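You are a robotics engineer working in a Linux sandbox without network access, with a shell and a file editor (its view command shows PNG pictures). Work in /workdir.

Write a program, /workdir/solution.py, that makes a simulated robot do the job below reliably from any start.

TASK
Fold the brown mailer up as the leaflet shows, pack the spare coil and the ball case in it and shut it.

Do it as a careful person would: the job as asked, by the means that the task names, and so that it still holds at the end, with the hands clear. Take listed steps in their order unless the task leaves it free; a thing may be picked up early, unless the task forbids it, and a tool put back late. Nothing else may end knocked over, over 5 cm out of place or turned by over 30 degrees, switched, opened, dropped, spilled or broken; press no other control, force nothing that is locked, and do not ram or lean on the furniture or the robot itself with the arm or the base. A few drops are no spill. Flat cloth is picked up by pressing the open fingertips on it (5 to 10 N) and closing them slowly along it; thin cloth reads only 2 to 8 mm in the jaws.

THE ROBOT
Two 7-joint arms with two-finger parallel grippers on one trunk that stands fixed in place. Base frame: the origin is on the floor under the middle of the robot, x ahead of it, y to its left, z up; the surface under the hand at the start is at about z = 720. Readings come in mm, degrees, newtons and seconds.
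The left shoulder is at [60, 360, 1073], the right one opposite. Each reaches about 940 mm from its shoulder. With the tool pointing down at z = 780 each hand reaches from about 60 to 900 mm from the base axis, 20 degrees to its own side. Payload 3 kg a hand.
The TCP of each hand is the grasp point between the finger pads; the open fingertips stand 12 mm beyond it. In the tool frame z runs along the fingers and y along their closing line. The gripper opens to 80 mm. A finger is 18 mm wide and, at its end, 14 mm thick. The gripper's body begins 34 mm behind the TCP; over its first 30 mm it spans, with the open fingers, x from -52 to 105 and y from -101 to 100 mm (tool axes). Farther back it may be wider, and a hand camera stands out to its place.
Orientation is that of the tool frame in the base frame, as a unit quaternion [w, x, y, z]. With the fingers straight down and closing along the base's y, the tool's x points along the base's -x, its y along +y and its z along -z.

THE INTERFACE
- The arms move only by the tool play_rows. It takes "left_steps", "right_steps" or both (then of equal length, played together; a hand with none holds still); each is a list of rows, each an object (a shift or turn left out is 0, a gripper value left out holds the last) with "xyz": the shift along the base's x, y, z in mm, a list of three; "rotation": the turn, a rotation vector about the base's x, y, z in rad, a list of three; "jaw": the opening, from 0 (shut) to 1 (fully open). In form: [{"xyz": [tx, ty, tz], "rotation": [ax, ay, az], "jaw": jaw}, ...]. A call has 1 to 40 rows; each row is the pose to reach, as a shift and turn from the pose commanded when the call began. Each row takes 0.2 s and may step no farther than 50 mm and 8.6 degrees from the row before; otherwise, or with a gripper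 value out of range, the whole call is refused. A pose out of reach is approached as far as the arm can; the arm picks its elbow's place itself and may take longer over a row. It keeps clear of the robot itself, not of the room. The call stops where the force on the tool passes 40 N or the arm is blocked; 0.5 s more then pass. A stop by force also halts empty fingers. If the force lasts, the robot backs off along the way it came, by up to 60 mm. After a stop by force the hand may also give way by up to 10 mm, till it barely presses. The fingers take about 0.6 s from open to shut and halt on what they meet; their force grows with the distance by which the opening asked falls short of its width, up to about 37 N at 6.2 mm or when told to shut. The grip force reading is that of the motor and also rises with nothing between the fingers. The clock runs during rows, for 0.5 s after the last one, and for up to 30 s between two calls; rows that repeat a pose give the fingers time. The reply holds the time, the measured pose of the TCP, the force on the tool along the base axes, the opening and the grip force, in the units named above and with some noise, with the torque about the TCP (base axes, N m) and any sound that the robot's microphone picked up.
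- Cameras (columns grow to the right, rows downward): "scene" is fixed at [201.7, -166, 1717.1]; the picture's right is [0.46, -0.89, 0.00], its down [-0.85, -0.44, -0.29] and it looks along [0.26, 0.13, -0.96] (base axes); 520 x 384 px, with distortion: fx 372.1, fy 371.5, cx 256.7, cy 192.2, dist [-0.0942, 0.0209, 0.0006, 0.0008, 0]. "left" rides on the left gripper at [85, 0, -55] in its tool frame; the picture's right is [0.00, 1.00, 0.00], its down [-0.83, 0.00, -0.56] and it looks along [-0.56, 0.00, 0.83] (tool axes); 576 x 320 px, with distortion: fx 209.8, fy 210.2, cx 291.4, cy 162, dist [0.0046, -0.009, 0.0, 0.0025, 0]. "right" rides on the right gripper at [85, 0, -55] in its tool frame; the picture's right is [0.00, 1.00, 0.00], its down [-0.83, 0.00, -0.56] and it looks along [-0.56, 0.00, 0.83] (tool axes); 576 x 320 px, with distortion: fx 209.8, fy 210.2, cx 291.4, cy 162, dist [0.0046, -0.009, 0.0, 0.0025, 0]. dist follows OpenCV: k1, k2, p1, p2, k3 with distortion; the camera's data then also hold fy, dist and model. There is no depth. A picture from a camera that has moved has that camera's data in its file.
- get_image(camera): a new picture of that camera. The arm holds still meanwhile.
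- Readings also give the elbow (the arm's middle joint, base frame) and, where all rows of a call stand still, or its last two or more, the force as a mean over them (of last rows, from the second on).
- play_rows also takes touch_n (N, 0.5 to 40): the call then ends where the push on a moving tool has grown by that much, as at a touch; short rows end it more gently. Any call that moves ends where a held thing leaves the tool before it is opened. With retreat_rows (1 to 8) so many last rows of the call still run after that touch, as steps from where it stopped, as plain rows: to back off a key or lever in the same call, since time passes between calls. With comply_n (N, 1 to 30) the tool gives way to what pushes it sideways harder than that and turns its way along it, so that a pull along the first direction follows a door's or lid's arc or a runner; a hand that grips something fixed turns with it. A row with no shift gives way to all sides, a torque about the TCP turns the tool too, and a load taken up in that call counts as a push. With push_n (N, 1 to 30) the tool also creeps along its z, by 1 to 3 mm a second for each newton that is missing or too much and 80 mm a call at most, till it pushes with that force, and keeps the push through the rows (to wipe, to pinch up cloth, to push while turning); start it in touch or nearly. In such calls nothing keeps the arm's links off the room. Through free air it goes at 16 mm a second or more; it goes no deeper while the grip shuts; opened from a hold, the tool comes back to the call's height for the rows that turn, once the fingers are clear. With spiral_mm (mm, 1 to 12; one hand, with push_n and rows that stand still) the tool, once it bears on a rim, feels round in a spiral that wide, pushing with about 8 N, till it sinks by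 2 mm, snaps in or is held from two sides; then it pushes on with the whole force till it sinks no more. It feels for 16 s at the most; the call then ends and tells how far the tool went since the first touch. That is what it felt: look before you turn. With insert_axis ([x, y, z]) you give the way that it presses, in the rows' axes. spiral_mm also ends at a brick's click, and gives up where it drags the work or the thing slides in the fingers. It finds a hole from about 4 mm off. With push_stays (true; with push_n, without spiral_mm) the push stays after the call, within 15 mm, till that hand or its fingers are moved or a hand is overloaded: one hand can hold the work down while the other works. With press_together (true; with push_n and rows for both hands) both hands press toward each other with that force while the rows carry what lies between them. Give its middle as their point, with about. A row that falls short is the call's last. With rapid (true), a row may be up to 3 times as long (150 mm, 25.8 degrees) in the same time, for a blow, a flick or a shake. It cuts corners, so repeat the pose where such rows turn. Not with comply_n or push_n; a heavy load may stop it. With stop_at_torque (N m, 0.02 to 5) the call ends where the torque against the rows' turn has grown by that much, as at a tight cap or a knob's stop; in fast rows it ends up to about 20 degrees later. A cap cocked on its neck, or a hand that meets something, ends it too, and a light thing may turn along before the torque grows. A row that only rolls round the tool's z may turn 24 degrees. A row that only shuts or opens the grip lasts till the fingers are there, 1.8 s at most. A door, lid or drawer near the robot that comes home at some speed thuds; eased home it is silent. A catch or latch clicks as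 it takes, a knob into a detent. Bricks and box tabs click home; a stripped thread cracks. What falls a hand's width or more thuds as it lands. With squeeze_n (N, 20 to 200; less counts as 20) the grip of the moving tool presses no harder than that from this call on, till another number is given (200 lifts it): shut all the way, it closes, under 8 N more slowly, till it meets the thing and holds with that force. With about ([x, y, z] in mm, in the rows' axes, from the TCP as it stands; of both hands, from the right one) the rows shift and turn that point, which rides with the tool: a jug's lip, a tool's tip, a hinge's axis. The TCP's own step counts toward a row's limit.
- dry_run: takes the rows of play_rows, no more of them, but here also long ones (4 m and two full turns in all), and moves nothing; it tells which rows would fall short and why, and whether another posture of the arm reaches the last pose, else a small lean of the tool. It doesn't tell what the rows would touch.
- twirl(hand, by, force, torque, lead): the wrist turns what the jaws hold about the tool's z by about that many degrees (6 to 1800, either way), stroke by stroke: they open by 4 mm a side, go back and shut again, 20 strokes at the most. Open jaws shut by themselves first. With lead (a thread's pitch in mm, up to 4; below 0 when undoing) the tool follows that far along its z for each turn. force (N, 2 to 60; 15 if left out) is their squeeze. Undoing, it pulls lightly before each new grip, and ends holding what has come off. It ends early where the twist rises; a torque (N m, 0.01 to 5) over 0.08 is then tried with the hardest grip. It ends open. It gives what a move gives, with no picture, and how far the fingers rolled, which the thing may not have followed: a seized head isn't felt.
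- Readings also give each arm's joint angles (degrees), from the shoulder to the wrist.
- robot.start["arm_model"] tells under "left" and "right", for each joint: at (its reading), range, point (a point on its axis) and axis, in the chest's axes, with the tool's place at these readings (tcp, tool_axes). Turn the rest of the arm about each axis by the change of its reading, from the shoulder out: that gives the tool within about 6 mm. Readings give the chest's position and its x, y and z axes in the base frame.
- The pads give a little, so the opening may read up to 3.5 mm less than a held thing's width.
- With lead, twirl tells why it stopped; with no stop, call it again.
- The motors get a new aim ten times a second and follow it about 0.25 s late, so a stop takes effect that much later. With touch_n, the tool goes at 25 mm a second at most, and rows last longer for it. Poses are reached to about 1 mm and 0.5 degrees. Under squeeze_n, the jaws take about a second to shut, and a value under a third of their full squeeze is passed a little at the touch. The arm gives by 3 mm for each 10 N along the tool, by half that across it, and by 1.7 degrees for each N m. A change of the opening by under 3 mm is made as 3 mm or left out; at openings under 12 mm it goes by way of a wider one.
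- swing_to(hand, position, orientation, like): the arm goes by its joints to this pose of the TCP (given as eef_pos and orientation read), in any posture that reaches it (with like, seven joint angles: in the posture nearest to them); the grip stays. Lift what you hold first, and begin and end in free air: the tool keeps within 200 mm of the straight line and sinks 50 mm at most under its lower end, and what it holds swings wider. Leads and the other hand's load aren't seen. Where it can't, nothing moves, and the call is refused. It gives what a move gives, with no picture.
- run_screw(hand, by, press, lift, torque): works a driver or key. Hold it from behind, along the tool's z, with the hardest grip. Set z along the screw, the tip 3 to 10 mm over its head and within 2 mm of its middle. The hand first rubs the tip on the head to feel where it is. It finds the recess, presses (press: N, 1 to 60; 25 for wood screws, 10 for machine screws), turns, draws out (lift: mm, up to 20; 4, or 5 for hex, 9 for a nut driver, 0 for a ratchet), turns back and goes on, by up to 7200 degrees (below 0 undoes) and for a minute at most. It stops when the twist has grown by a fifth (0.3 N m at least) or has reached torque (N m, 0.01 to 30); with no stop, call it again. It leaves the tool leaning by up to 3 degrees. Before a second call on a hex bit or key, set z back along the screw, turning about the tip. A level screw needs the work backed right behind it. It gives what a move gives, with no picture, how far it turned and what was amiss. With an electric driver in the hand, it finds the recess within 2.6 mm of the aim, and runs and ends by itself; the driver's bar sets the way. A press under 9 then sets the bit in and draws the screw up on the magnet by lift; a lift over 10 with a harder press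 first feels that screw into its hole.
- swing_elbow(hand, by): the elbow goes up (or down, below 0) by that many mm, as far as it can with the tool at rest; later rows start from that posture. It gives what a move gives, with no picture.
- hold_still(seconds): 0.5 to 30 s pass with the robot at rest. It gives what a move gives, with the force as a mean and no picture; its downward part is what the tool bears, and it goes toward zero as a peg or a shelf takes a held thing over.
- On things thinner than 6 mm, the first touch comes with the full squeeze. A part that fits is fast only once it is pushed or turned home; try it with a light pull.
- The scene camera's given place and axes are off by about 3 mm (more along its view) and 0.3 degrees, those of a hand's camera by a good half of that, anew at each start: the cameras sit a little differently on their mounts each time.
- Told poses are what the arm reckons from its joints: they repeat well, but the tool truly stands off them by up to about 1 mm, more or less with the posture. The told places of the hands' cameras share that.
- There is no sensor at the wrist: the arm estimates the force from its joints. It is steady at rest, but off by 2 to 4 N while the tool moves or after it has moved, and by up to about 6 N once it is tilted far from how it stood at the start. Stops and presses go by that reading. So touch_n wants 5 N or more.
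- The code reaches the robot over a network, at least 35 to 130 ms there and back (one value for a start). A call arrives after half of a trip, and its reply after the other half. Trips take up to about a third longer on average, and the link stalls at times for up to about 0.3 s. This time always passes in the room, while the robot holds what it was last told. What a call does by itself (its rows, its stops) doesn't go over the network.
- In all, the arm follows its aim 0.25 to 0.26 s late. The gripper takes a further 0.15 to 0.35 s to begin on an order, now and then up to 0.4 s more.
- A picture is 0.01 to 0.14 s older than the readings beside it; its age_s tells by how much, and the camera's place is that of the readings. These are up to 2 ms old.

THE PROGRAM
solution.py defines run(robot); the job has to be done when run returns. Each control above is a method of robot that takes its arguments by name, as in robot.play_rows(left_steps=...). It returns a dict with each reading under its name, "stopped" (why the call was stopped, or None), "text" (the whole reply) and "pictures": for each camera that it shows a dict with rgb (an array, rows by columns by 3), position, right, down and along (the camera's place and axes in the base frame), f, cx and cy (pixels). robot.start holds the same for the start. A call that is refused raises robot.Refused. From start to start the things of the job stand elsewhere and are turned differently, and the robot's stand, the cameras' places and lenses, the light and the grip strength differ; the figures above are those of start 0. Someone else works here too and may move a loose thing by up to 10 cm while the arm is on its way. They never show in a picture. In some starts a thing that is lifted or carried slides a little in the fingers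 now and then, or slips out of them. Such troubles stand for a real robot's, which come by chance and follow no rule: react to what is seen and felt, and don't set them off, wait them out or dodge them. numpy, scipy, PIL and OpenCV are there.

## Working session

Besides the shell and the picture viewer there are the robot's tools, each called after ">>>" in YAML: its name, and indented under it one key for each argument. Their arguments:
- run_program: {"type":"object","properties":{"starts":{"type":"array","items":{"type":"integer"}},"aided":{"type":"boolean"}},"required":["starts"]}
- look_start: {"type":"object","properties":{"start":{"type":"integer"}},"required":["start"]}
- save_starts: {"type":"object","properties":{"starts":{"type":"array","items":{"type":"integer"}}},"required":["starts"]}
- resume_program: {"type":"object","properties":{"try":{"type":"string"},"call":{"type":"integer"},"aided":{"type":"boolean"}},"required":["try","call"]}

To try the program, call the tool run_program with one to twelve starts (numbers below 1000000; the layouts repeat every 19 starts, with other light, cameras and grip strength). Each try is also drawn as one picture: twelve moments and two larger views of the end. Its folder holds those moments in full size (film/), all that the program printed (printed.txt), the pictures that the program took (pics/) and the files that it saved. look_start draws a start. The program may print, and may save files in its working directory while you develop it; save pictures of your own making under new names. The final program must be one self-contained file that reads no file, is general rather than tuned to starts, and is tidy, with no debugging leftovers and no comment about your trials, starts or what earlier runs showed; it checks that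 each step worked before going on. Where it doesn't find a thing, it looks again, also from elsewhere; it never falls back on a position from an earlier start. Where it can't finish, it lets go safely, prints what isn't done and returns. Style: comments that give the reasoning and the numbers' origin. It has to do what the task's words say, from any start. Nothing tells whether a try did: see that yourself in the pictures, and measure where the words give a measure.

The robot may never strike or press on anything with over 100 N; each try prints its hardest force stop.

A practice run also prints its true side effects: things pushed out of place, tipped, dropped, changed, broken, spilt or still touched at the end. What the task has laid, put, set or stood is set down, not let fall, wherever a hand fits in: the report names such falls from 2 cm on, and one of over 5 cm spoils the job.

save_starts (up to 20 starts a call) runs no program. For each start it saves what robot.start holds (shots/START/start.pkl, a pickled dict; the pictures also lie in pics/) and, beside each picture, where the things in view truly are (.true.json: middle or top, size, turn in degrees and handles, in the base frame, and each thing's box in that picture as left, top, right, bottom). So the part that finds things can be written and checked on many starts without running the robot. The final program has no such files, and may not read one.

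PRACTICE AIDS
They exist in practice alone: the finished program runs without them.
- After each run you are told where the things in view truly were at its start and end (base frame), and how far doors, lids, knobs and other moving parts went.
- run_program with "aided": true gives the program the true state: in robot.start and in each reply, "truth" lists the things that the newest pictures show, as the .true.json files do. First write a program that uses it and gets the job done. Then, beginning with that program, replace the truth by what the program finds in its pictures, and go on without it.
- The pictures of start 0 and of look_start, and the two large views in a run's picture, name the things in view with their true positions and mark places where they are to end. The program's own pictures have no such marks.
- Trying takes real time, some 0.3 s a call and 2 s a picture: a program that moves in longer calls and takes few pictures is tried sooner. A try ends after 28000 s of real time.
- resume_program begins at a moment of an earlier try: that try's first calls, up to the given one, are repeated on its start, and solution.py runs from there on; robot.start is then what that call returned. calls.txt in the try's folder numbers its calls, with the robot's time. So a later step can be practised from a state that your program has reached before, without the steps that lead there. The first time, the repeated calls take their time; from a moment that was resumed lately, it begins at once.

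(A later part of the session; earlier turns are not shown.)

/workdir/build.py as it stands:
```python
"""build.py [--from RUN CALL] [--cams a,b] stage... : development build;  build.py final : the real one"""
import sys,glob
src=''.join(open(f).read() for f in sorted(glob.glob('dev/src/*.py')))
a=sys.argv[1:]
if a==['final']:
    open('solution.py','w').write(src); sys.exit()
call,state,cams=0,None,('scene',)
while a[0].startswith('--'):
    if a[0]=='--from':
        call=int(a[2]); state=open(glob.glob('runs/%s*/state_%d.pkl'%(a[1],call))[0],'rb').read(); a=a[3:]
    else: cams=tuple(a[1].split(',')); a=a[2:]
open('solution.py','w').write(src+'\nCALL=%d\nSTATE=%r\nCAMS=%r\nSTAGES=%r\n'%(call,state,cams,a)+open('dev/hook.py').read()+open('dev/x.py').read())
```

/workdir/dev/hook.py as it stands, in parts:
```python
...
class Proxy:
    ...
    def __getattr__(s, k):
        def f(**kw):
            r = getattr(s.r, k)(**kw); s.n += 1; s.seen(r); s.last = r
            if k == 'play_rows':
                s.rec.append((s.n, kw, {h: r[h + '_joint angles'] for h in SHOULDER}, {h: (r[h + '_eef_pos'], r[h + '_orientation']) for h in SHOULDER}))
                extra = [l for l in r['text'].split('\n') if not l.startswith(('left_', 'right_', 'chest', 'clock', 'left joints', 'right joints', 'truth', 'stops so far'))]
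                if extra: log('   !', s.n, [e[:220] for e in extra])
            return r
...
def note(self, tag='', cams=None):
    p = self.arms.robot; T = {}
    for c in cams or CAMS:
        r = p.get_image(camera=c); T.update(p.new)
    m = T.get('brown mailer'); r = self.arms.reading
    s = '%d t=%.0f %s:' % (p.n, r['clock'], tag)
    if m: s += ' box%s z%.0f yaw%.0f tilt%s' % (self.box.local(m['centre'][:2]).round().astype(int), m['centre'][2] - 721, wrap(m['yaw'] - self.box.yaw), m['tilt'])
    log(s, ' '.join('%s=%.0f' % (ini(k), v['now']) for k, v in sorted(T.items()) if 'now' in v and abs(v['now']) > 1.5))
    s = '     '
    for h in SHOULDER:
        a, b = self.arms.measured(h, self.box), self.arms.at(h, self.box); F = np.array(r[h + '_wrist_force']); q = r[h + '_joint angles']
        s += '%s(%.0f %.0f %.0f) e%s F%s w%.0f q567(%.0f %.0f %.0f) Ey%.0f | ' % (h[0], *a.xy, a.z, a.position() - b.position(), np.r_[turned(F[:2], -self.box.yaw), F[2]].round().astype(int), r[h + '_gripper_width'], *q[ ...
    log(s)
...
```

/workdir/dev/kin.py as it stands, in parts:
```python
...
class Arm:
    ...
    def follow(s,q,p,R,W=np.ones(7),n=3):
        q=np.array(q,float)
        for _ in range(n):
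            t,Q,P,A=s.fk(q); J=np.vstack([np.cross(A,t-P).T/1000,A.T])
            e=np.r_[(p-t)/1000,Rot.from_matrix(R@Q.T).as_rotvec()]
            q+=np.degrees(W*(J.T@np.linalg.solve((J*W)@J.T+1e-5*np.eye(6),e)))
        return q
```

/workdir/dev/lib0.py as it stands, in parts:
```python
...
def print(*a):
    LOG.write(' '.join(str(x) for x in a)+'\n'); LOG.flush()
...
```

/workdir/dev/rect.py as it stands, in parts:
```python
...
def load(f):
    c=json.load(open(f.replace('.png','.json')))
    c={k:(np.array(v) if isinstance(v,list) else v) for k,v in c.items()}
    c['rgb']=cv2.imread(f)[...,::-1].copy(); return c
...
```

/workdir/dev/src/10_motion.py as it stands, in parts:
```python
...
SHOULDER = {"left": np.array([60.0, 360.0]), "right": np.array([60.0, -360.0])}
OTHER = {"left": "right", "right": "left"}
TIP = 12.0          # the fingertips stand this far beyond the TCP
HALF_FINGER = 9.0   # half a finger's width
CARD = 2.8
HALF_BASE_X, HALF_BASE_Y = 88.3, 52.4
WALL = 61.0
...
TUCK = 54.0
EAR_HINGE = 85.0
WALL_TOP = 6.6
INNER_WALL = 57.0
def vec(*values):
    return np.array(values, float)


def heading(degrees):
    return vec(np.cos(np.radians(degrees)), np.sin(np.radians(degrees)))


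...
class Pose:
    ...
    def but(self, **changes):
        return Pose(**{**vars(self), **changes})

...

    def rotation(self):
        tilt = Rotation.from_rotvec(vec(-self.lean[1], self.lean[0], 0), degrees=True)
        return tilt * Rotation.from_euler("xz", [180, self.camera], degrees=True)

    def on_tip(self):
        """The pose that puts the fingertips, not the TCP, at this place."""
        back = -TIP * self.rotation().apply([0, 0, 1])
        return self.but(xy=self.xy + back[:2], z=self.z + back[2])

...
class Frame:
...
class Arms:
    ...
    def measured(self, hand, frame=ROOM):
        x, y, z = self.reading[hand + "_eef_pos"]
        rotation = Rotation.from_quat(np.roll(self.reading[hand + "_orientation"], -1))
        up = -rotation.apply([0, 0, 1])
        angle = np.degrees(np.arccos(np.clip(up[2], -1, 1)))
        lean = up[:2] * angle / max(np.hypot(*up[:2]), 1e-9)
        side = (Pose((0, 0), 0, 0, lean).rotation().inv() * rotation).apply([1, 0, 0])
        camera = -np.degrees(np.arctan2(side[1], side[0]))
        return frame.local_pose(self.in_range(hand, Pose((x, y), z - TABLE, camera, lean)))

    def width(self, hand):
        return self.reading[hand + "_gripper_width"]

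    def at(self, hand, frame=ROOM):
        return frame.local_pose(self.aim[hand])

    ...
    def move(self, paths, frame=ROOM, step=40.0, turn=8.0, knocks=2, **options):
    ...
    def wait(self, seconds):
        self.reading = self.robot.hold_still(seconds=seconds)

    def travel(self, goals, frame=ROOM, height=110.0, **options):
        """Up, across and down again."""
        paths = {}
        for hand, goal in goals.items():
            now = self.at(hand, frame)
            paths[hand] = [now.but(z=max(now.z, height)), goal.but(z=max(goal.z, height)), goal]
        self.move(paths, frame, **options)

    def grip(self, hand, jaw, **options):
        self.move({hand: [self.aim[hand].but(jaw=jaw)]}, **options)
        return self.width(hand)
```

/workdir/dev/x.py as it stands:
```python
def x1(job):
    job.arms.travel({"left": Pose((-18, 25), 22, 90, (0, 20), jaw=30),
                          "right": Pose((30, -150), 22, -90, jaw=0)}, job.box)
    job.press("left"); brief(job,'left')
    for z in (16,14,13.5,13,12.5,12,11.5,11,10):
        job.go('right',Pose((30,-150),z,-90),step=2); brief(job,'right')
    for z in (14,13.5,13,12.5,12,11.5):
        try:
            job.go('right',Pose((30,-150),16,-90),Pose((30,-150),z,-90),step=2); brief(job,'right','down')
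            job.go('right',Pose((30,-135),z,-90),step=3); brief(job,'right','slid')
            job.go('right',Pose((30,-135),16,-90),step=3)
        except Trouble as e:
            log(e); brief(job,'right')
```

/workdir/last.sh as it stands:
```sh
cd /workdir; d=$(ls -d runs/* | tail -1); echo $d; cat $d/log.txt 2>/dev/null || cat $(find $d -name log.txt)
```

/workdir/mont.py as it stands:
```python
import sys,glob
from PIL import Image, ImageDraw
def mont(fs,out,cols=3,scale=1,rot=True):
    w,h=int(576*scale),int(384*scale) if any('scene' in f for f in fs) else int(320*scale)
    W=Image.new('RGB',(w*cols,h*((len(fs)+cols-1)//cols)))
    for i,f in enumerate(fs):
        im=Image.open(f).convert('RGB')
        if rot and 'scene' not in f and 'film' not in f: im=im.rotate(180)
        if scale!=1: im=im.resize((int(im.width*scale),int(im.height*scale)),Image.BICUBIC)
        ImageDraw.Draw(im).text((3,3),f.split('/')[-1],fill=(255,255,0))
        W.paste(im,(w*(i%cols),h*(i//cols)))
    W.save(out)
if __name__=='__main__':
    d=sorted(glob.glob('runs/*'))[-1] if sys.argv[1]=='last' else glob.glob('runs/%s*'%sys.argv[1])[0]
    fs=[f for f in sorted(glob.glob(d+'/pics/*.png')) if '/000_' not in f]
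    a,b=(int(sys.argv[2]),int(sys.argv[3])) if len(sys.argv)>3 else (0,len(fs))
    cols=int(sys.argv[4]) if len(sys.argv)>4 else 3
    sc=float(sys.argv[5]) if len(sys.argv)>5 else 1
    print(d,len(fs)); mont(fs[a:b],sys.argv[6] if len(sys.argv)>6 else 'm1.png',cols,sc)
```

```bash
cd /workdir && python3 - <<'E'
import json,glob
for n in range(19):
    T={}
    for f in glob.glob('shots/%d/pics/*.true.json'%n):
        t=json.load(open(f)); t=t['things'] if isinstance(t,dict) else t
        for x in t: T[x['name']]=x
    g=lambda k:(T[k]['centre'][:2],T[k].get('yaw')) if k in T else None
    print(n,g('brown mailer'),g('spare coil'),g('ball case'),g('leaflet'),[k for k in T if 'mailer' not in k and k not in('spare coil','ball case','leaflet')])
    if n==0:
        for k,x in T.items(): print('   ',k,x.get('size'))
E
cat dev/kin.py; cat runs/020_start2/log.txt | cut -c1-200
```

```text
0 ([381.0, -61.0], -98.0) ([616.0, 228.0], 70.0) ([493.0, -387.0], -76.0) ([806.0, -38.0], -97.0) []
    brown mailer [176.0, 105.0, 3.0]
    spare coil [50.0, 50.0, 18.0]
    brown mailer inside [132.0, 78.0]
    ball case [56.0, 40.0, 18.0]
    brown mailer left lid wing None
    brown mailer left back ear None
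    brown mailer left inner wall None
    brown mailer left wall top None
    brown mailer left outer wall None
    leaflet [420.0, 193.0, 265.0]
    brown mailer lid None
    brown mailer back wall None
    brown mailer right lid wing None
    brown mailer tuck flap None
    brown mailer right inner wall None
    brown mailer right back ear None
1 ([446.0, 64.0], -103.0) ([523.0, 398.0], 75.0) ([646.0, -158.0], 46.0) ([861.0, 2.0], -95.0) []
2 ([567.0, -53.0], 11.0) ([656.0, 315.0], -148.0) ([467.0, -215.0], 171.0) None []
3 ([471.0, -26.0], 53.0) ([541.0, 336.0], 53.0) ([444.0, -322.0], -93.0) ([808.0, 69.0], -94.0) ['filament spool']
4 ([593.0, 95.0], 88.0) ([722.0, 269.0], 142.0) ([458.0, -235.0], -19.0) None []
5 ([447.0, -53.0], -8.0) ([482.0, 386.0], -85.0) ([458.0, -287.0], 129.0) ([820.0, 39.0], -89.0) ['filament spool']
6 ([710.0, 143.0], 104.0) ([676.0, 418.0], -150.0) ([708.0, -247.0], -167.0) None []
7 ([521.0, 25.0], -95.0) ([614.0, 223.0], -171.0) ([662.0, -241.0], -132.0) None []
8 ([508.0, 38.0], -168.0) ([549.0, 324.0], 80.0) ([539.0, -274.0], -93.0) None []
9 ([504.0, 99.0], -169.0) ([509.0, 328.0], -87.0) ([554.0, -368.0], -57.0) None []
10 ([530.0, 34.0], 170.0) ([583.0, 333.0], -48.0) ([619.0, -319.0], 13.0) None []
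11 ([504.0, -37.0], 26.0) ([603.0, 268.0], 33.0) ([537.0, -367.0], 96.0) None []
12 ([412.0, 16.0], -78.0) ([576.0, 246.0], 111.0) ([616.0, -269.0], 99.0) None []
13 ([593.0, 75.0], -132.0) ([721.0, 412.0], -151.0) ([704.0, -171.0], 99.0) None []
14 ([573.0, 5.0], -142.0) ([497.0, 309.0], 108.0) ([630.0, -276.0], 145.0) None []
15 ([491.0, 86.0], -125.0) ([633.0, 281.0], -51.0) ([600.0, -195.0], -172.0) None []
16 ([635.0, -32.0], 71.0) ([893.0, 382.0], 63.0) ([795.0, -177.0], -162.0) None []
17 ([377.0, 141.0], -85.0) ([579.0, 300.0], -76.0) ([642.0, -284.0], 172.0) None []
18 ([485.0, 96.0], 116.0) ([576.0, 362.0], -66.0) ([702.0, -296.0], 25.0) None []
import numpy as np
from scipy.spatial.transform import Rotation as Rot
def rotm(a,t):
    K=np.array([[0,-a[2],a[1]],[a[2],0,-a[0]],[-a[1],a[0],0]]); return np.eye(3)+np.sin(t)*K+(1-np.cos(t))*K@K
class Arm:
    def __init__(s,start,h):
        m=start['arm_model'][h]; c=np.array(start['chest position'])
        s.at=np.array(m['at']); s.P=np.array(m['point'])+c; s.A=np.array(m['axis']); s.A/=np.linalg.norm(s.A,axis=1)[:,None]
        s.tcp=np.array(m['tcp'])+c; s.R=np.array(m['tool_axes']).T; s.lim=np.array(m['range'])
    def fk(s,q):
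        R=np.eye(3); t=np.zeros(3); P=[]; A=[]; F=[]
        for i in range(7):
            p=R@s.P[i]+t; a=R@s.A[i]; P.append(p); A.append(a)
            Q=rotm(a,np.radians(q[i]-s.at[i])); R=Q@R; t=Q@(t-p)+p; F.append((R,t))
        return R@s.tcp+t,R@s.R,np.array(P),np.array(A)
    def follow(s,q,p,R,W=np.ones(7),n=3):
        q=np.array(q,float)
        for _ in range(n):
            t,Q,P,A=s.fk(q); J=np.vstack([np.cross(A,t-P).T/1000,A.T])
            e=np.r_[(p-t)/1000,Rot.from_matrix(R@Q.T).as_rotvec()]
            q+=np.degrees(W*(J.T@np.linalg.solve((J*W)@J.T+1e-5*np.eye(6),e)))
        return q
2 l [-20.1 149.8  16.5] err [-0.1 -0.2  5.5] F [-4.7  6.2 24.8] w 0.0 E [ 294  272 1282]  
  LOOK  3 ([563.0, -16.0, 722.0], 14.0, 0) {'fw': 80.8}
5 r [115.8 -53.2  37.8] err [ 0.8 -0.8 -0.2] F [ 0.  -0.7  0. ] w 2.9 E [ 359 -289 1183]  
  LOOK  6 ([564.0, -17.0, 722.0], 14.0, 0) {'fw': 90.4}
7 r [114.9 -60.8  37.9] err [ 0.9 -0.6 -0.1] F [ 1.2 -0.4 -0.7] w 2.9 E [ 357 -287 1188]  
  LOOK (-15, 0.05, -137.9) 8 ([564.0, -17.0, 722.0], 14.0, 0) {'fw': 90.3, 'rfe': -14.1}
9 r [111.8 -68.6  37.8] err [ 0.8 -1.2 -0.2] F [ 1.7 -0.4  1. ] w 2.9 E [ 352 -282 1196]  
  LOOK (-30, -0.02, -125.5) 10 ([564.0, -17.0, 722.0], 14.0, 0) {'fw': 90.1, 'rfe': -29.5}
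11 r [107.1 -75.   37.8] err [ 0.9 -1.4 -0.2] F [ 1.5 -2.6  0.5] w 2.9 E [ 349 -279 1202]  
  LOOK (-45, 0.12, -112.2) 12 ([564.0, -17.0, 722.0], 14.0, 0) {'fw': 90.2, 'rfe': -44.6}
13 r [100.5 -79.7  37.9] err [ 0.5 -1.3 -0.1] F [ 0.4 -3.6 -0.5] w 2.9 E [ 343 -273 1209]  
  LOOK (-60, 0.14, -98.6) 14 ([564.0, -17.0, 722.0], 14.0, 0) {'fw': 90.6, 'rfe': -59.8}
15 r [115.7 -53.1  37.8] err [ 0.7 -0.7 -0.2] F [-0.1 -2.8  2.5] w 2.9 E [ 359 -288 1183]  
  LOOK (0, -0.04, -151.1) 16 ([564.0, -17.0, 722.0], 14.0, 0) {'fw': 90.4}
17 r [106.8 -31.8  38. ] err [ 0.6 -0.6  0. ] F [ 0.3 -0.3  0.3] w 2.9 E [ 364 -300 1176]  
  LOOK (45, -0.03, -190.1) 18 ([564.0, -17.0, 722.0], 14.0, 0) {'fw': 89.9, 'rfe': 45.3}
19 r [ 90.6 -22.3  37.9] err [ 5.6  0.1 -0.1] F [-1.4 -0.4 -0.1] w 2.9 E [ 385 -392 1072]  ['right hand out of reach, approached as far as the arm can: row 6 (row 6: joint 7 at its end (1 is at the sh
  LOOK (90, -0.05, -208.6) 20 ([563.0, -17.0, 722.0], 14.0, 1) {'fw': 91.9, 'rfe': 78.9}
21 r [ 90.4 -22.6  37.8] err [20.4  3.8 -0.2] F [-1.6  1.8  0.2] w 2.9 E [ 383 -400 1044]  ['right hand out of reach, approached as far as the arm can: row 1 (row 1: joint 7 at its end (1 is at the sh
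  LOOK (120, -0.14, -208.6) 22 ([564.0, -17.0, 722.0], 14.0, 1) {'bw': 0.6, 'fw': 91.9, 'rfe': 79.5}
23 r [ 90.4 -22.6  37.8] err [26.6  8.5 -0.2] F [-1.5  2.1  0.2] w 2.9 E [ 383 -400 1044]  ['right hand out of reach, approached as far as the arm can: row 1 (row 1: joint 7 at its end (1 is at the sh
  LOOK (135, -0.15, -208.6) 24 ([564.0, -17.0, 722.0], 14.0, 1) {'bw': 0.6, 'fw': 91.9, 'rfe': 79.5}
25 r [ 90.5 -22.7  37.9] err [30.1 12.5 -0.1] F [-1.6  2.   0.1] w 2.9 E [ 383 -400 1044]  ['right hand out of reach, approached as far as the arm can: row 1 (row 1: joint 7 at its end (1 is at the sh
  LOOK (145, -0.14, -208.6) 26 ([564.0, -17.0, 722.0], 14.0, 1) {'bw': 0.6, 'fw': 91.9, 'rfe': 79.4}
```

```bash
cd /workdir && cat > dev/src/50_job.py <<'E'


class Job:
    def __init__(self, robot):
        self.arms = Arms(robot)
        self.box = Frame()

    def go(self, hand, *poses, **options):
        self.arms.move({hand: list(poses)}, self.box, **options)

    def note(self, *a):
        pass

    def hold_down(self, hand, xy, away, opening=50):
        """Press the card to the table with both fingertips, about 18 N, leaning away from the other hand."""
        pose = Pose(xy, 9, away, 20 * heading(away), jaw=opening).on_tip()
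        self.arms.travel({hand: pose.but(z=pose.z + 6)}, self.box)
        self.go(hand, pose.but(z=pose.z - 9.5), step=2.5)

    def flap_finger(self, hinge, out, floor):
        def finger(reach, z):
            return Pose(hinge + (reach + HALF_FINGER) * heading(out), z + floor, out)
        return finger

    def pick_edge(self, hand, hinge, out, length):
        """Lift the free edge of a flap that lies flat, by the friction of a shut finger, and get below it."""
        finger = self.flap_finger(hinge, out, TIP)
        self.arms.travel({hand: finger(length + 7, 8).but(jaw=0)}, self.box)
        self.go(hand, finger(length + 7, -2), step=3)
        finger = self.flap_finger(hinge, out, self.arms.measured(hand).z)
        arc = [(length - 5) * heading(a) + (0, 0.4) for a in (5, 10, 15, 20, 25, 30)]
        self.go(hand, finger(length + 7, 2), finger(length + 4, 0.7), finger(length - 5, 0.7), step=3)
        self.go(hand, *(finger(*p) for p in arc))
        self.arms.wait(2.5)
        self.note("lift")
        self.go(hand, finger(length + 8, 22), finger(length + 8, 4), step=10)
        self.go(hand, finger(length + 4, 0.8), finger(length - 3, 0.8), step=7)
        return finger

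    def raise_flap(self, hand, hinge, out, length, angle, seconds):
        finger = self.pick_edge(hand, hinge, out, length)

        def on_face(degrees, radius):
            return finger(*(radius * heading(degrees) + CARD / 2 * heading(degrees - 90) + (0, CARD / 2)))

        self.go(hand, *(finger(*((length - 3) * heading(a) - (0, 7))) for a in range(10, 81, 10)),
                *(on_face(a, r) for a, r in zip(np.linspace(90, angle, 6), np.linspace(length - 11, length - 18, 6))), step=7)
        self.arms.wait(seconds)
        self.note("over")
        self.go(hand, on_face(100, length - 12), finger(length / 2 + 5, length - 8), step=12)

    def front_wall(self):
        self.hold_down("right", (26, 22), 90)
        self.raise_flap("left", vec(26, -HALF_BASE_Y), -90, WALL, 137, 10)
        self.note("front wall")

    def back_ear(self, side, angle, seconds):
        hand = SIDE_HAND[side]
        self.hold_down(OTHER[hand], (-side * 35, 78), 90 + side * 90)
        self.raise_flap(hand, vec(side * EAR_HINGE, 78), 90 - side * 90, EAR, angle, seconds)
        self.note("back ear")

    def front_ear(self):
        def pinch(degrees):
            return Pose(vec(-EAR_HINGE, -HALF_BASE_Y) + 32 * heading(180 - degrees), 42, -degrees)

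        self.hold_down("right", (60, 80), 0)
        self.arms.travel({"left": pinch(0).but(xy=pinch(0).xy - (0, 6), jaw=50)}, self.box)
        self.go("left", pinch(0))
        self.arms.grip("left", 0, squeeze_n=20)
        self.go("left", *(pinch(a) for a in np.linspace(0, 143, 20)))
        self.arms.wait(10)
        self.note("over")
        self.go("left", *(pinch(a) for a in np.linspace(143, 90, 8)))
        self.arms.grip("left", 25)
        self.go("left", pinch(90).but(z=110))
        self.note("front ear")

    def raise_side(self, side):
        hand, out = SIDE_HAND[side], 90 - side * 90
        top = WALL + WALL_TOP / 2
        self.hold_down(OTHER[hand], (-side * 35, 12), out + 180)
        self.pick_edge(hand, vec(side * (HALF_BASE_X + top), 0), out, INNER_WALL + WALL_TOP / 2)
        finger = self.flap_finger(vec(side * HALF_BASE_X, 0), out, TIP + 0.5)

        def point(outer, fold, along):
            return (WALL * heading(outer) + WALL_TOP * heading(outer + fold / 2) + along * heading(outer + fold)
                    + CARD / 2 * heading(outer + fold - 90) + (0, CARD / 2))

        self.go(hand, *(finger(*(point(a, f, INNER_WALL - 3) - (0, 7))) for a, f in ((0, 12), (0, 25), (10, 35), (25, 45))),
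                *(finger(*point(a, f, d)) for a, f, d in ((45, 55, 46), (65, 60, 44), (85, 65, 42), (90, 90, 40), (90, 115, 36))), step=8)
        self.arms.wait(8)
        self.note("over")
        self.go(hand, *(finger(*point(a, f, d)) for a, f, d in ((90, 90, 40), (70, 70, 44), (45, 50, 46), (30, 40, 50))), step=15)
        self.note("side")

    def roll_side(self, side):
        hand = SIDE_HAND[side]

        def straddle(out, z, lean, opening):
            """The outer pad's tip is out from the side wall's crease and z above the table."""
            q, z = vec(out, z) + opening / 2 * heading(180 - lean)
            return Pose((side * (HALF_BASE_X + q), -12), z, -90, (side * lean, 0), jaw=opening).on_tip()

        self.arms.travel({hand: straddle(115, 60, 33, 45)}, self.box, height=150)
        for a in ((50, 46, 33, 45), (1.4, 46, 33, 45), (1.4, 44, 16, 42), (1.4, 42, 0, 36), (1.4, 32, 0, 30), (1.4, 24, 0, 22), (1.4, 24, 0, 15)):
            self.go(hand, straddle(*a), step=6, turn=4)
            self.note(a)
        self.go(hand, straddle(1.4, 24, 0, 9.4).but(jaw=0), squeeze_n=200)
        self.arms.wait(1)
        self.note("shut")
        self.arms.grip(hand, 30)
        self.go(hand, self.arms.at(hand, self.box).but(z=130))
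        self.note("rolled")
E
python3 - <<'E'
s=open('/workdir/dev/src/10_motion.py').read()
s=s.replace('OTHER = {','SIDE_HAND = {-1: "left", 1: "right"}\nOTHER = {').replace("EAR_HINGE = 85.0","EAR_HINGE, EAR = 85.0, 46.5")
open('/workdir/dev/src/10_motion.py','w').write(s)
E
python3 build.py --cams scene,left 'true_frame(job,())' 'job.front_wall()' 'true_frame(job,("left",))' 'job.back_ear(-1,146,10)' 'true_frame(job,("left",))' 'job.front_ear()' 'true_frame(job,("left",))' 'job.raise_side(-1)' 'true_frame(job,("left",))' 'job.hold_down("right",(70,12),0)' 'job.roll_side(-1)'
```

```text
(no output)
```

>>> run_program:
  starts: [7]
  aided: true

```text
start 7: the program ran to its end; ended at 10 s after 6 calls; force stops 0; side effects: spares is still touched; picture: runs/026_start7/film.png
truly, at the start (base frame, mm): brown mailer middle [521.0, 25.0, 721.0], turned -95.0 degrees; spare coil middle [614.0, 223.0, 729.0], turned -171.0 degrees; brown mailer inside top [525.0, 25.0, 723.0], turned -95.0 degrees; ball case middle [662.0, -241.0, 729.0], turned -132.0 degrees; brown mailer left wall top middle [535.0, 177.0, 721.0], turned to 0.0 degrees (shut 90.0, open 0.0); brown mailer left inner wall middle [538.0, 210.0, 721.0], turned to 0.0 degrees (shut 90.0, open 0.0); brown mailer left outer wall middle [532.0, 144.0, 721.0], turned to -0.0 degrees (shut 90.0, open 0.0); brown mailer left back ear middle [612.0, 125.0, 721.0], turned to 0.0 degrees (shut 90.0, open 0.0); brown mailer left front ear middle [450.0, 140.0, 721.0], turned to -0.0 degrees (shut 90.0, open 0.0); brown mailer left lid wing middle [694.0, 109.0, 721.0], turned to 0.0 degrees (shut 90.0, open 0.0); brown mailer right inner wall middle [504.0, -160.0, 721.0],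 turned to 0.0 degrees (shut 90.0, open 0.0); brown mailer right wall top middle [507.0, -127.0, 721.0], turned to 0.0 degrees (shut 90.0, open 0.0); brown mailer back wall middle [604.0, 18.0, 721.0], turned to -0.0 degrees (shut 90.0, open 0.0); brown mailer right outer wall middle [510.0, -93.0, 721.0], turned to -0.0 degrees (shut 90.0, open 0.0); brown mailer front wall middle [439.0, 33.0, 721.0], turned to 0.0 degrees (shut 90.0, open 0.0); brown mailer right back ear middle [592.0, -90.0, 721.0], turned to 0.0 degrees (shut 90.0, open 0.0)
truly, at the end (base frame, mm): brown mailer middle [522.0, 25.0, 721.0], turned -95.0 degrees; spare coil middle [614.0, 223.0, 729.0], turned -171.0 degrees; brown mailer inside top [526.0, 25.0, 723.0], turned -95.0 degrees; brown mailer back wall middle [604.0, 18.0, 721.0], turned to 0.0 degrees (shut 90.0, open 0.0); brown mailer right outer wall middle [511.0, -93.0, 721.0], turned to 0.0 degrees (shut 90.0, open 0.0); brown mailer right back ear middle [593.0, -90.0, 721.0], turned to 0.0 degrees (shut 90.0, open 0.0); brown mailer front wall middle [439.0, 33.0, 722.0], turned to 0.0 degrees (shut 90.0, open 0.0); brown mailer right wall top middle [508.0, -127.0, 722.0], turned to -0.0 degrees (shut 90.0, open 0.0); brown mailer right front ear middle [431.0, -75.0, 722.0], turned to 0.0 degrees (shut 90.0, open 0.0); brown mailer lid middle [685.0, 10.0, 722.0], turned to -0.0 degrees (shut 90.0, open 0.0); brown mailer left back ear middle [613.0, 125.0, 722.0], turned to 0.0 degrees (shut 90.0, open 0.0); brown mailer left outer wall middle [532.0, 144.0, 722.0], turned to 0.0 degrees (shut 90.0, open 0.0); brown mailer right inner wall middle [505.0, -160.0, 722.0], turned to -0.0 degrees (shut 90.0, open 0.0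); brown mailer left front ear middle [450.0, 140.0, 722.0], turned to -0.0 degrees (shut 90.0, open 0.0); brown mailer left wall top middle [535.0, 177.0, 722.0], turned to -0.0 degrees (shut 90.0, open 0.0); brown mailer left lid wing middle [694.0, 109.0, 722.0], turned to -0.0 degrees (shut 90.0, open 0.0)
truly, parts that move: brown mailer left wall top turns from 90 (shut) to 0 (open) degrees: 0 at the start, 0 to 0 on the way, -0 at the end; brown mailer left inner wall turns from 90 (shut) to 0 (open) degrees: 0 at the start, 0 to 0 on the way, 0 at the end; brown mailer left outer wall turns from 90 (shut) to 0 (open) degrees: -0 at the start, -0 to -0 on the way, 0 at the end; brown mailer left back ear turns from 90 (shut) to 0 (open) degrees: 0 at the start, 0 to 0 on the way, 0 at the end; brown mailer left front ear turns from 90 (shut) to 0 (open) degrees: -0 at the start, -0 to -0 on the way, -0 at the end; brown mailer left lid wing turns from 90 (shut) to 0 (open) degrees: 0 at the start, 0 to 0 on the way, -0 at the end; brown mailer right inner wall turns from 90 (shut) to 0 (open) degrees: 0 at the start, 0 to 0 on the way, -0 at the end; brown mailer right wall top turns from 90 (shut) to 0 (open) degrees: 0 at the start, 0 to 0 on the way, -0 at the end
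```

```bash
cd /workdir && ./last.sh
```

```text
runs/026_start7
== call 0 after true_frame(job,())
   ! 3 ['left hand out of reach, approached as far as the arm can: row 3 (row 3: the arm would meet the other arm; short by 16.0 mm and 0.0 degrees)']
TROUBLE a hand could not reach its place
6 t=10 trouble: box[0 1] z0 yaw0 tilt0 
     l(-129 -8 227) e[0. 0. 0.] F[ 2 -1  0] w0 q567(-1 42 24) Ey321 | r(25 27 17) e[0. 0. 0.] F[ 2 -5 19] w50 q567(-7 50 -139) Ey-263 | 
```

```bash
cd /workdir && python3 - <<'E'
s=open('/workdir/dev/src/50_job.py').read()
s=s.replace('''    def hold_down(''','''    def retire(self, *hands):
        """Up and back to the hand's own side, where it is out of the other hand's way."""
        paths = {}
        for hand in hands or SHOULDER:
            now, side = self.arms.at(hand, self.box), -1 if hand == "left" else 1
            paths[hand] = [now.but(z=max(now.z, 130)), Pose((side * 230, -60), 170, 90 - side * 135)]
        self.arms.move(paths, self.box)

    def hold_down(''')
s=s.replace("Pose((side * 230, -60), 170, 90 - side * 135)","Pose((side * 230, -60), 170, -90 + side * 45)")
for t in ("front wall","back ear","front ear","side","rolled"):
    s=s.replace('        self.note("%s")\n'%t,'        self.note("%s")\n        self.retire()\n'%t)
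open('/workdir/dev/src/50_job.py','w').write(s)
E
python3 build.py --cams scene,left 'true_frame(job,())' 'job.retire()' 'job.front_wall()' 'true_frame(job,("left",))' 'job.back_ear(-1,146,10)' 'true_frame(job,("left",))' 'job.front_ear()' 'true_frame(job,("left",))' 'job.raise_side(-1)' 'true_frame(job,("left",))' 'job.hold_down("right",(70,12),0)' 'job.roll_side(-1)'
```

```text
(no output)
```

>>> run_program:
  starts: [7]
  aided: true

```text
start 7: the program ran to its end; ended at 17 s after 10 calls; force stops 0; side effects: spares is still touched; spares front is still touched; picture: runs/027_start7/film.png
truly, at the start (base frame, mm): brown mailer middle [521.0, 25.0, 721.0], turned -95.0 degrees; spare coil middle [614.0, 223.0, 729.0], turned -171.0 degrees; brown mailer inside top [525.0, 25.0, 723.0], turned -95.0 degrees; ball case middle [662.0, -241.0, 729.0], turned -132.0 degrees; brown mailer left wall top middle [535.0, 177.0, 721.0], turned to 0.0 degrees (shut 90.0, open 0.0); brown mailer left inner wall middle [538.0, 210.0, 721.0], turned to 0.0 degrees (shut 90.0, open 0.0); brown mailer left outer wall middle [532.0, 144.0, 721.0], turned to -0.0 degrees (shut 90.0, open 0.0); brown mailer left back ear middle [612.0, 125.0, 721.0], turned to 0.0 degrees (shut 90.0, open 0.0); brown mailer left front ear middle [450.0, 140.0, 721.0], turned to -0.0 degrees (shut 90.0, open 0.0); brown mailer left lid wing middle [694.0, 109.0, 721.0], turned to 0.0 degrees (shut 90.0, open 0.0); brown mailer right inner wall middle [504.0, -160.0, 721.0], turned to 0.0 degrees (shut 90.0, open 0.0); brown mailer right wall top middle [507.0, -127.0, 721.0], turned to 0.0 degrees (shut 90.0, open 0.0); brown mailer back wall middle [604.0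, 18.0, 721.0], turned to -0.0 degrees (shut 90.0, open 0.0); brown mailer right outer wall middle [510.0, -93.0, 721.0], turned to -0.0 degrees (shut 90.0, open 0.0); brown mailer front wall middle [439.0, 33.0, 721.0], turned to 0.0 degrees (shut 90.0, open 0.0); brown mailer right back ear middle [592.0, -90.0, 721.0], turned to 0.0 degrees (shut 90.0, open 0.0)
truly, at the end (base frame, mm): brown mailer middle [524.0, 26.0, 721.0], turned -95.0 degrees; spare coil middle [614.0, 223.0, 729.0], turned -171.0 degrees; brown mailer inside top [528.0, 26.0, 723.0], turned -95.0 degrees; brown mailer front wall middle [442.0, 33.0, 724.0], turned to 4.9 degrees (shut 90.0, open 0.0); brown mailer back wall middle [607.0, 18.0, 721.0], turned to 0.0 degrees (shut 90.0, open 0.0); brown mailer right front ear middle [433.0, -74.0, 724.0], turned to 0.0 degrees (shut 90.0, open 0.0); brown mailer right outer wall middle [513.0, -93.0, 722.0], turned to 0.0 degrees (shut 90.0, open 0.0); brown mailer right back ear middle [596.0, -89.0, 722.0], turned to 0.0 degrees (shut 90.0, open 0.0); brown mailer right wall top middle [510.0, -126.0, 722.0], turned to -0.0 degrees (shut 90.0, open 0.0); brown mailer left front ear middle [453.0, 141.0, 724.0], turned to 0.0 degrees (shut 90.0, open 0.0); brown mailer lid middle [688.0, 11.0, 722.0], turned to -0.0 degrees (shut 90.0, open 0.0); brown mailer left back ear middle [615.0, 126.0, 722.0], turned to 0.0 degrees (shut 90.0, open 0.0); brown mailer left outer wall middle [535.0, 144.0, 722.0], turned to 0.0 degrees (shut 90.0, open 0.0); brown mailer right inner wall middle [507.0, -159.0, 722.0], turned to -0.0 degrees (shut 90.0, open 0.0); brown mailer left wall top middle [538.0, 178.0, 722.0], turned to -0.0 degrees (shut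 90.0, open 0.0); brown mailer left lid wing middle [697.0, 110.0, 722.0], turned to 0.0 degrees (shut 90.0, open 0.0)
truly, parts that move: brown mailer left wall top turns from 90 (shut) to 0 (open) degrees: 0 at the start, 0 to 0 on the way, -0 at the end; brown mailer left inner wall turns from 90 (shut) to 0 (open) degrees: 0 at the start, 0 to 0 on the way, 0 at the end; brown mailer left outer wall turns from 90 (shut) to 0 (open) degrees: -0 at the start, -0 to -0 on the way, 0 at the end; brown mailer left back ear turns from 90 (shut) to 0 (open) degrees: 0 at the start, 0 to 0 on the way, 0 at the end; brown mailer left front ear turns from 90 (shut) to 0 (open) degrees: -0 at the start, -0 to -0 on the way, 0 at the end; brown mailer left lid wing turns from 90 (shut) to 0 (open) degrees: 0 at the start, 0 to 0 on the way, 0 at the end; brown mailer right inner wall turns from 90 (shut) to 0 (open) degrees: 0 at the start, 0 to 0 on the way, -0 at the end; brown mailer right wall top turns from 90 (shut) to 0 (open) degrees: 0 at the start, 0 to 0 on the way, -0 at the end
```

```bash
cd /workdir && ./last.sh
```

```text
runs/027_start7
== call 0 after true_frame(job,())
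== call 1 after job.retire()
   ! 7 ['left hand out of reach, approached as far as the arm can: row 2 (row 2: the arm would meet the other arm; short by 3.0 mm and 0.0 degrees)']
TROUBLE a hand could not reach its place
10 t=16 trouble: box[-1  3] z0 yaw0 tilt0 fw=5
     l(26 -119 18) e[0. 0. 0.] F[ 0 -8 -2] w0 q567(-13 14 50) Ey212 | r(25 29 17) e[0. 0. 0.] F[ 0  1 16] w50 q567(-7 50 -140) Ey-262 | 
```

```bash
cd /workdir && cat > dev/armd.py <<'E'
import pickle,sys,glob,numpy as np
sys.path.insert(0,'dev'); from kin import Arm
np.set_printoptions(precision=0,suppress=True,linewidth=200)
st=pickle.load(open('shots/7/start.pkl','rb')); ARM={h:Arm(st,h) for h in('left','right')}
def segs(h,q):
    t,R,P,A=ARM[h].fk(q); z=R[:,2]
    # wrist centre = closest point of axes 5 and 6
    def meet(i,j):
        M=np.array([A[i],-A[j]]).T; s=np.linalg.lstsq(M,P[j]-P[i],rcond=None)[0]; return P[i]+A[i]*s[0]
    W=meet(4,5); top=t+z*((W-t)@z); f=A[4]*np.sign(A[4]@(W-P[3])); E=W-384*f
    return {'fore':(E,W),'l6':(W,top),'l7':(top-z*30,t-z*110),'palm':(t-z*65-R[:,1]*70,t-z*65+R[:,1]*70),'cam':(t-z*65-R[:,0]*25,t-z*65+R[:,0]*85)},A
def sd(a,b):
    u=np.linspace(0,1,25)[:,None]; p=a[0]+(a[1]-a[0])*u; q=b[0]+(b[1]-b[0])*u
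    return np.linalg.norm(p[:,None]-q[None],axis=2).min()
def near(ql,qr,n=4):
    L,_=segs('left',ql); R,_=segs('right',qr)
    return sorted((round(sd(L[a],R[b])),a,b) for a in L for b in R)[:n]
if __name__=='__main__':
    for r in sys.argv[1:]:
        rec=pickle.load(open(glob.glob('runs/%s*/rec.pkl'%r)[0],'rb')); n,kw,q,p=rec[-1]
        print(r,n,near(q['left'],q['right']))
        for h in q: print('  ',h,{k:v for k,v in segs(h,q[h])[0].items() if k in('fore','l7')},segs(h,q[h])[1][5].round(2)*100)
E
python3 dev/armd.py 024 026 027
```

```text
024 37 [(87, 'palm', 'l7'), (96, 'palm', 'l6'), (120, 'palm', 'cam'), (134, 'palm', 'palm')]
   left {'fore': (array([ 222.,  247., 1412.]), array([ 365.,  155., 1068.])), 'l7': (array([ 422.,   83., 1086.]), array([425., 109., 962.]))} [76. 63. 15.]
   right {'fore': (array([ 322., -183., 1316.]), array([ 367., -112.,  942.])), 'l7': (array([414., -38., 972.]), array([415., -37., 845.]))} [-84.  54.   0.]
026 3 [(147, 'palm', 'l7'), (148, 'palm', 'l6'), (157, 'palm', 'fore'), (187, 'cam', 'l7')]
   left {'fore': (array([ 211.,  297., 1439.]), array([ 445.,  190., 1153.])), 'l7': (array([ 525.,  154., 1183.]), array([ 525.,  154., 1056.]))} [41. 91. -0.]
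   right {'fore': (array([ 404., -242., 1260.]), array([548., -61., 954.])), 'l7': (array([625., -10., 960.]), array([583.,  -6., 840.]))} [-55.  81.  22.]
027 7 [(121, 'cam', 'cam'), (145, 'cam', 'palm'), (146, 'palm', 'cam'), (152, 'l7', 'cam')]
   left {'fore': (array([ 302.,  158., 1319.]), array([352.,  82., 946.])), 'l7': (array([402.,  10., 976.]), array([401.,  10., 849.]))} [82. 57. -1.]
   right {'fore': (array([ 403., -241., 1260.]), array([550., -60., 955.])), 'l7': (array([628., -10., 960.]), array([585.,  -6., 841.]))} [-54.  81.  22.]
```

```bash
cd /workdir && python3 mont.py last 0 3 3 1
```

```text
runs/027_start7 3
```

View /workdir/m1.png

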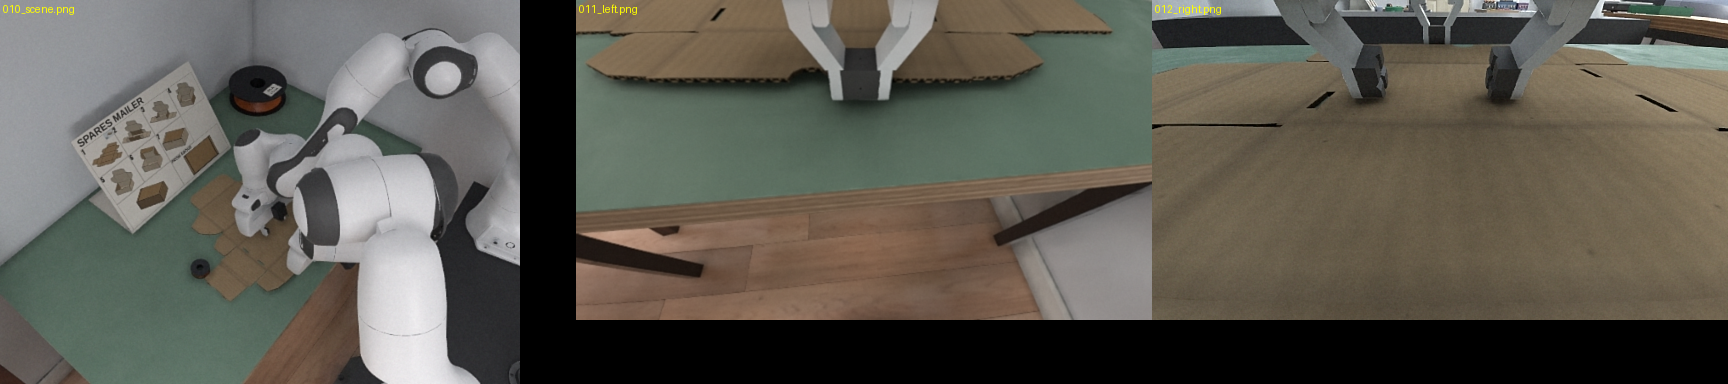

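```bash
cd /workdir && cat > dev/fake.py <<'E'
"""offline stand-in: kinematics only. usage: python3 dev/fake.py X Y YAW stage..."""
import pickle,sys,glob,numpy as np
sys.path.insert(0,'dev'); from kin import Arm
from scipy.spatial.transform import Rotation as Rot
st=pickle.load(open('shots/7/start.pkl','rb')); ARM={h:Arm(st,h) for h in('left','right')}
RAD={'fore':51,'hub':51,'plate':48,'l6':51,'l7':51,'palm':36,'cam':30,'fing':14}
def segs(h,q):
    t,R,P,A=ARM[h].fk(q); z=R[:,2]
    M=np.array([A[4],-A[5]]).T; s=np.linalg.lstsq(M,P[5]-P[4],rcond=None)[0]; W=P[4]+A[4]*s[0]
    top=t+z*((W-t)@z); f=A[4]*np.sign(A[4]@(W-P[3])); a=A[5]
    return {'fore':(W-384*f,W-200*f),'hub':(W,W+85*a),'plate':(W+75*a,W-200*f+20*a),'l6':(W,top),'l7':(top-z*30,t-z*125),'palm':(t-z*65-R[:,1]*70,t-z*65+R[:,1]*70),'cam':(t-z*65-R[:,0]*25,t-z*65+R[:,0]*82),'fing':(t,t-z*40)},P[3]
U=np.linspace(0,1,14)[:,None]
def cloud(h,q):
    S,E=segs(h,q); return np.vstack([a+(b-a)*U for a,b in S.values()]),np.repeat([RAD[k] for k in S],14),[k for k in S for _ in range(14)],E
class Fake:
    class Refused(Exception): pass
    def __init__(s):
        s.q={h:np.array(st[h+'_joint angles']) for h in ARM}; s.cmd={h:ARM[h].fk(s.q[h])[:2] for h in ARM}; s.n=0; s.t=0; s.w={h:80 for h in ARM}; s.start=s.reply(); s.reset()
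    def reset(s): s.worst=(999,); s.lim=(999,); s.elb=0; s.far=0; s.err=0; s.low=(999,)
    def reply(s):
        r={'stopped':None,'text':'','clock':s.t}
        for h in ARM:
            p,R=s.cmd[h]; r[h+'_eef_pos']=[p[0],p[1],max(p[2],732.3)]; r[h+'_orientation']=np.roll(Rot.from_matrix(R).as_quat(),1); r[h+'_gripper_width']=max(s.w[h],2.8); r[h+'_wrist_force']=[0,0,15]; r[h+'_joint angles']=s.q[h]
        return r
    def hold_still(s,seconds): s.t+=seconds; return s.reply()
    def play_rows(s,**k):
        s.n+=1; base=dict(s.cmd); hs=[h for h in ARM if h+'_steps' in k]; N=len(k[hs[0]+'_steps']); s.t+=N*.2+.6
        for i in range(N):
            for h in hs:
                r=k[h+'_steps'][i]; p=base[h][0]+r['xyz']; R=Rot.from_rotvec(r['rotation']).as_matrix()@base[h][1]
                s.cmd[h]=(p,R); s.q[h]=ARM[h].follow(s.q[h],p,R); s.w[h]=r.get('jaw',s.w[h]/80)*80
                s.err=max(s.err,np.linalg.norm(ARM[h].fk(s.q[h])[0]-p))
                m=np.minimum(s.q[h]-ARM[h].lim[:,0],ARM[h].lim[:,1]-s.q[h]); s.lim=min(s.lim,(round(m.min()),h[0],'q%d'%(m.argmin()+1),s.n))
            (a,ra,na,_),(b,rb,nb,E)=cloud('left',s.q['left']),cloud('right',s.q['right'])
            D=np.linalg.norm(a[:,None]-b[None],axis=2)-ra[:,None]-rb[None]; u,v=np.unravel_index(D.argmin(),D.shape)
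            s.worst=min(s.worst,(round(D.min()),na[u],nb[v],s.n,i+1)); s.elb=min(s.elb,round(E[1]))
            for c,r_,n_ in((a,ra,na),(b,rb,nb)):
                s.far=max(s.far,round((c[:,0]+r_)[c[:,2]-r_<990].max(initial=0)))
        return s.reply()
def load():
    G={}; exec(''.join(open(f).read() for f in sorted(glob.glob('dev/src/*.py'))),G); return G
def check(x,y,yaw,stages,G=None):
    G=G or load(); f=Fake(); job=G['Job'](f); job.box=G['Frame']((x,y),yaw); job.retire(); out=[]
    for s in stages:
        f.reset(); t=f.t; exec(s,G,{'job':job}); out.append('%-28s gap%s lim%s elbowY%d far%+d err%.0f t%.0f'%(s[:28],f.worst,f.lim,f.elb,f.far-x,f.err,f.t-t))
    return out
if __name__=='__main__':
    G=load()
    for x in sys.argv[1].split(','):
        print('base x',x); print('\n'.join(check(float(x),float(sys.argv[2]),float(sys.argv[3]),sys.argv[4:],G)))
E
time python3 dev/fake.py 420,521,600 25 -95 'job.front_wall()' 'job.back_ear(-1,146,10)' 'job.back_ear(1,146,10)' 'job.front_ear()' 'job.raise_side(-1)' 'job.raise_side(1)' 'job.hold_down("right",(70,12),0);job.roll_side(-1)'
```

```text
base x 420
job.front_wall()             gap(-81, 'l7', 'plate', 10, 27) lim(4, 'r', 'q4', 2) elbowY-360 far+155 err0 t43
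job.back_ear(-1,146,10)      gap(15, 'l6', 'hub', 21, 21) lim(4, 'r', 'q4', 13) elbowY-372 far+196 err0 t37
job.back_ear(1,146,10)       gap(25, 'cam', 'cam', 32, 21) lim(4, 'r', 'q4', 26) elbowY-378 far+189 err0 t37
job.front_ear()              gap(9, 'l7', 'hub', 40, 20) lim(-28, 'l', 'q7', 37) elbowY-391 far+178 err0 t32
job.raise_side(-1)           gap(-49, 'l7', 'hub', 53, 32) lim(4, 'r', 'q4', 45) elbowY-402 far+126 err4 t39
job.raise_side(1)            gap(27, 'cam', 'cam', 64, 35) lim(5, 'r', 'q4', 58) elbowY-428 far+123 err0 t39
job.hold_down("right",(70,12 gap(-17, 'palm', 'hub', 79, 3) lim(5, 'r', 'q4', 67) elbowY-440 far+109 err0 t25
base x 521
job.front_wall()             gap(-86, 'l7', 'hub', 10, 27) lim(20, 'r', 'q4', 2) elbowY-333 far+155 err0 t43
job.back_ear(-1,146,10)      gap(25, 'cam', 'cam', 21, 21) lim(20, 'r', 'q4', 13) elbowY-333 far+196 err0 t37
job.back_ear(1,146,10)       gap(25, 'cam', 'cam', 32, 21) lim(20, 'r', 'q4', 26) elbowY-334 far+189 err0 t37
job.front_ear()              gap(10, 'palm', 'hub', 43, 2) lim(7, 'l', 'q7', 37) elbowY-335 far+178 err0 t32
job.raise_side(-1)           gap(19, 'l7', 'hub', 53, 32) lim(20, 'r', 'q4', 45) elbowY-336 far+126 err0 t39
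job.raise_side(1)            gap(27, 'cam', 'cam', 64, 35) lim(20, 'r', 'q4', 58) elbowY-337 far+123 err0 t39
job.hold_down("right",(70,12 gap(4, 'palm', 'hub', 79, 3) lim(20, 'r', 'q4', 67) elbowY-338 far+109 err0 t25
base x 600
job.front_wall()             gap(-87, 'l7', 'hub', 10, 27) lim(34, 'r', 'q4', 2) elbowY-323 far+155 err0 t43
job.back_ear(-1,146,10)      gap(25, 'cam', 'cam', 21, 21) lim(34, 'r', 'q4', 13) elbowY-323 far+196 err0 t37
job.back_ear(1,146,10)       gap(25, 'cam', 'cam', 32, 21) lim(34, 'r', 'q4', 26) elbowY-323 far+189 err0 t37
job.front_ear()              gap(21, 'palm', 'hub', 43, 2) lim(16, 'l', 'q7', 37) elbowY-322 far+178 err0 t32
job.raise_side(-1)           gap(27, 'cam', 'cam', 53, 35) lim(34, 'r', 'q4', 45) elbowY-321 far+126 err0 t39
job.raise_side(1)            gap(27, 'cam', 'cam', 64, 35) lim(34, 'r', 'q4', 58) elbowY-320 far+123 err0 t39
job.hold_down("right",(70,12 gap(20, 'palm', 'cam', 74, 2) lim(34, 'r', 'q4', 67) elbowY-319 far+109 err0 t25
real	0m4.120s
user	0m4.211s
sys	0m0.040s
```

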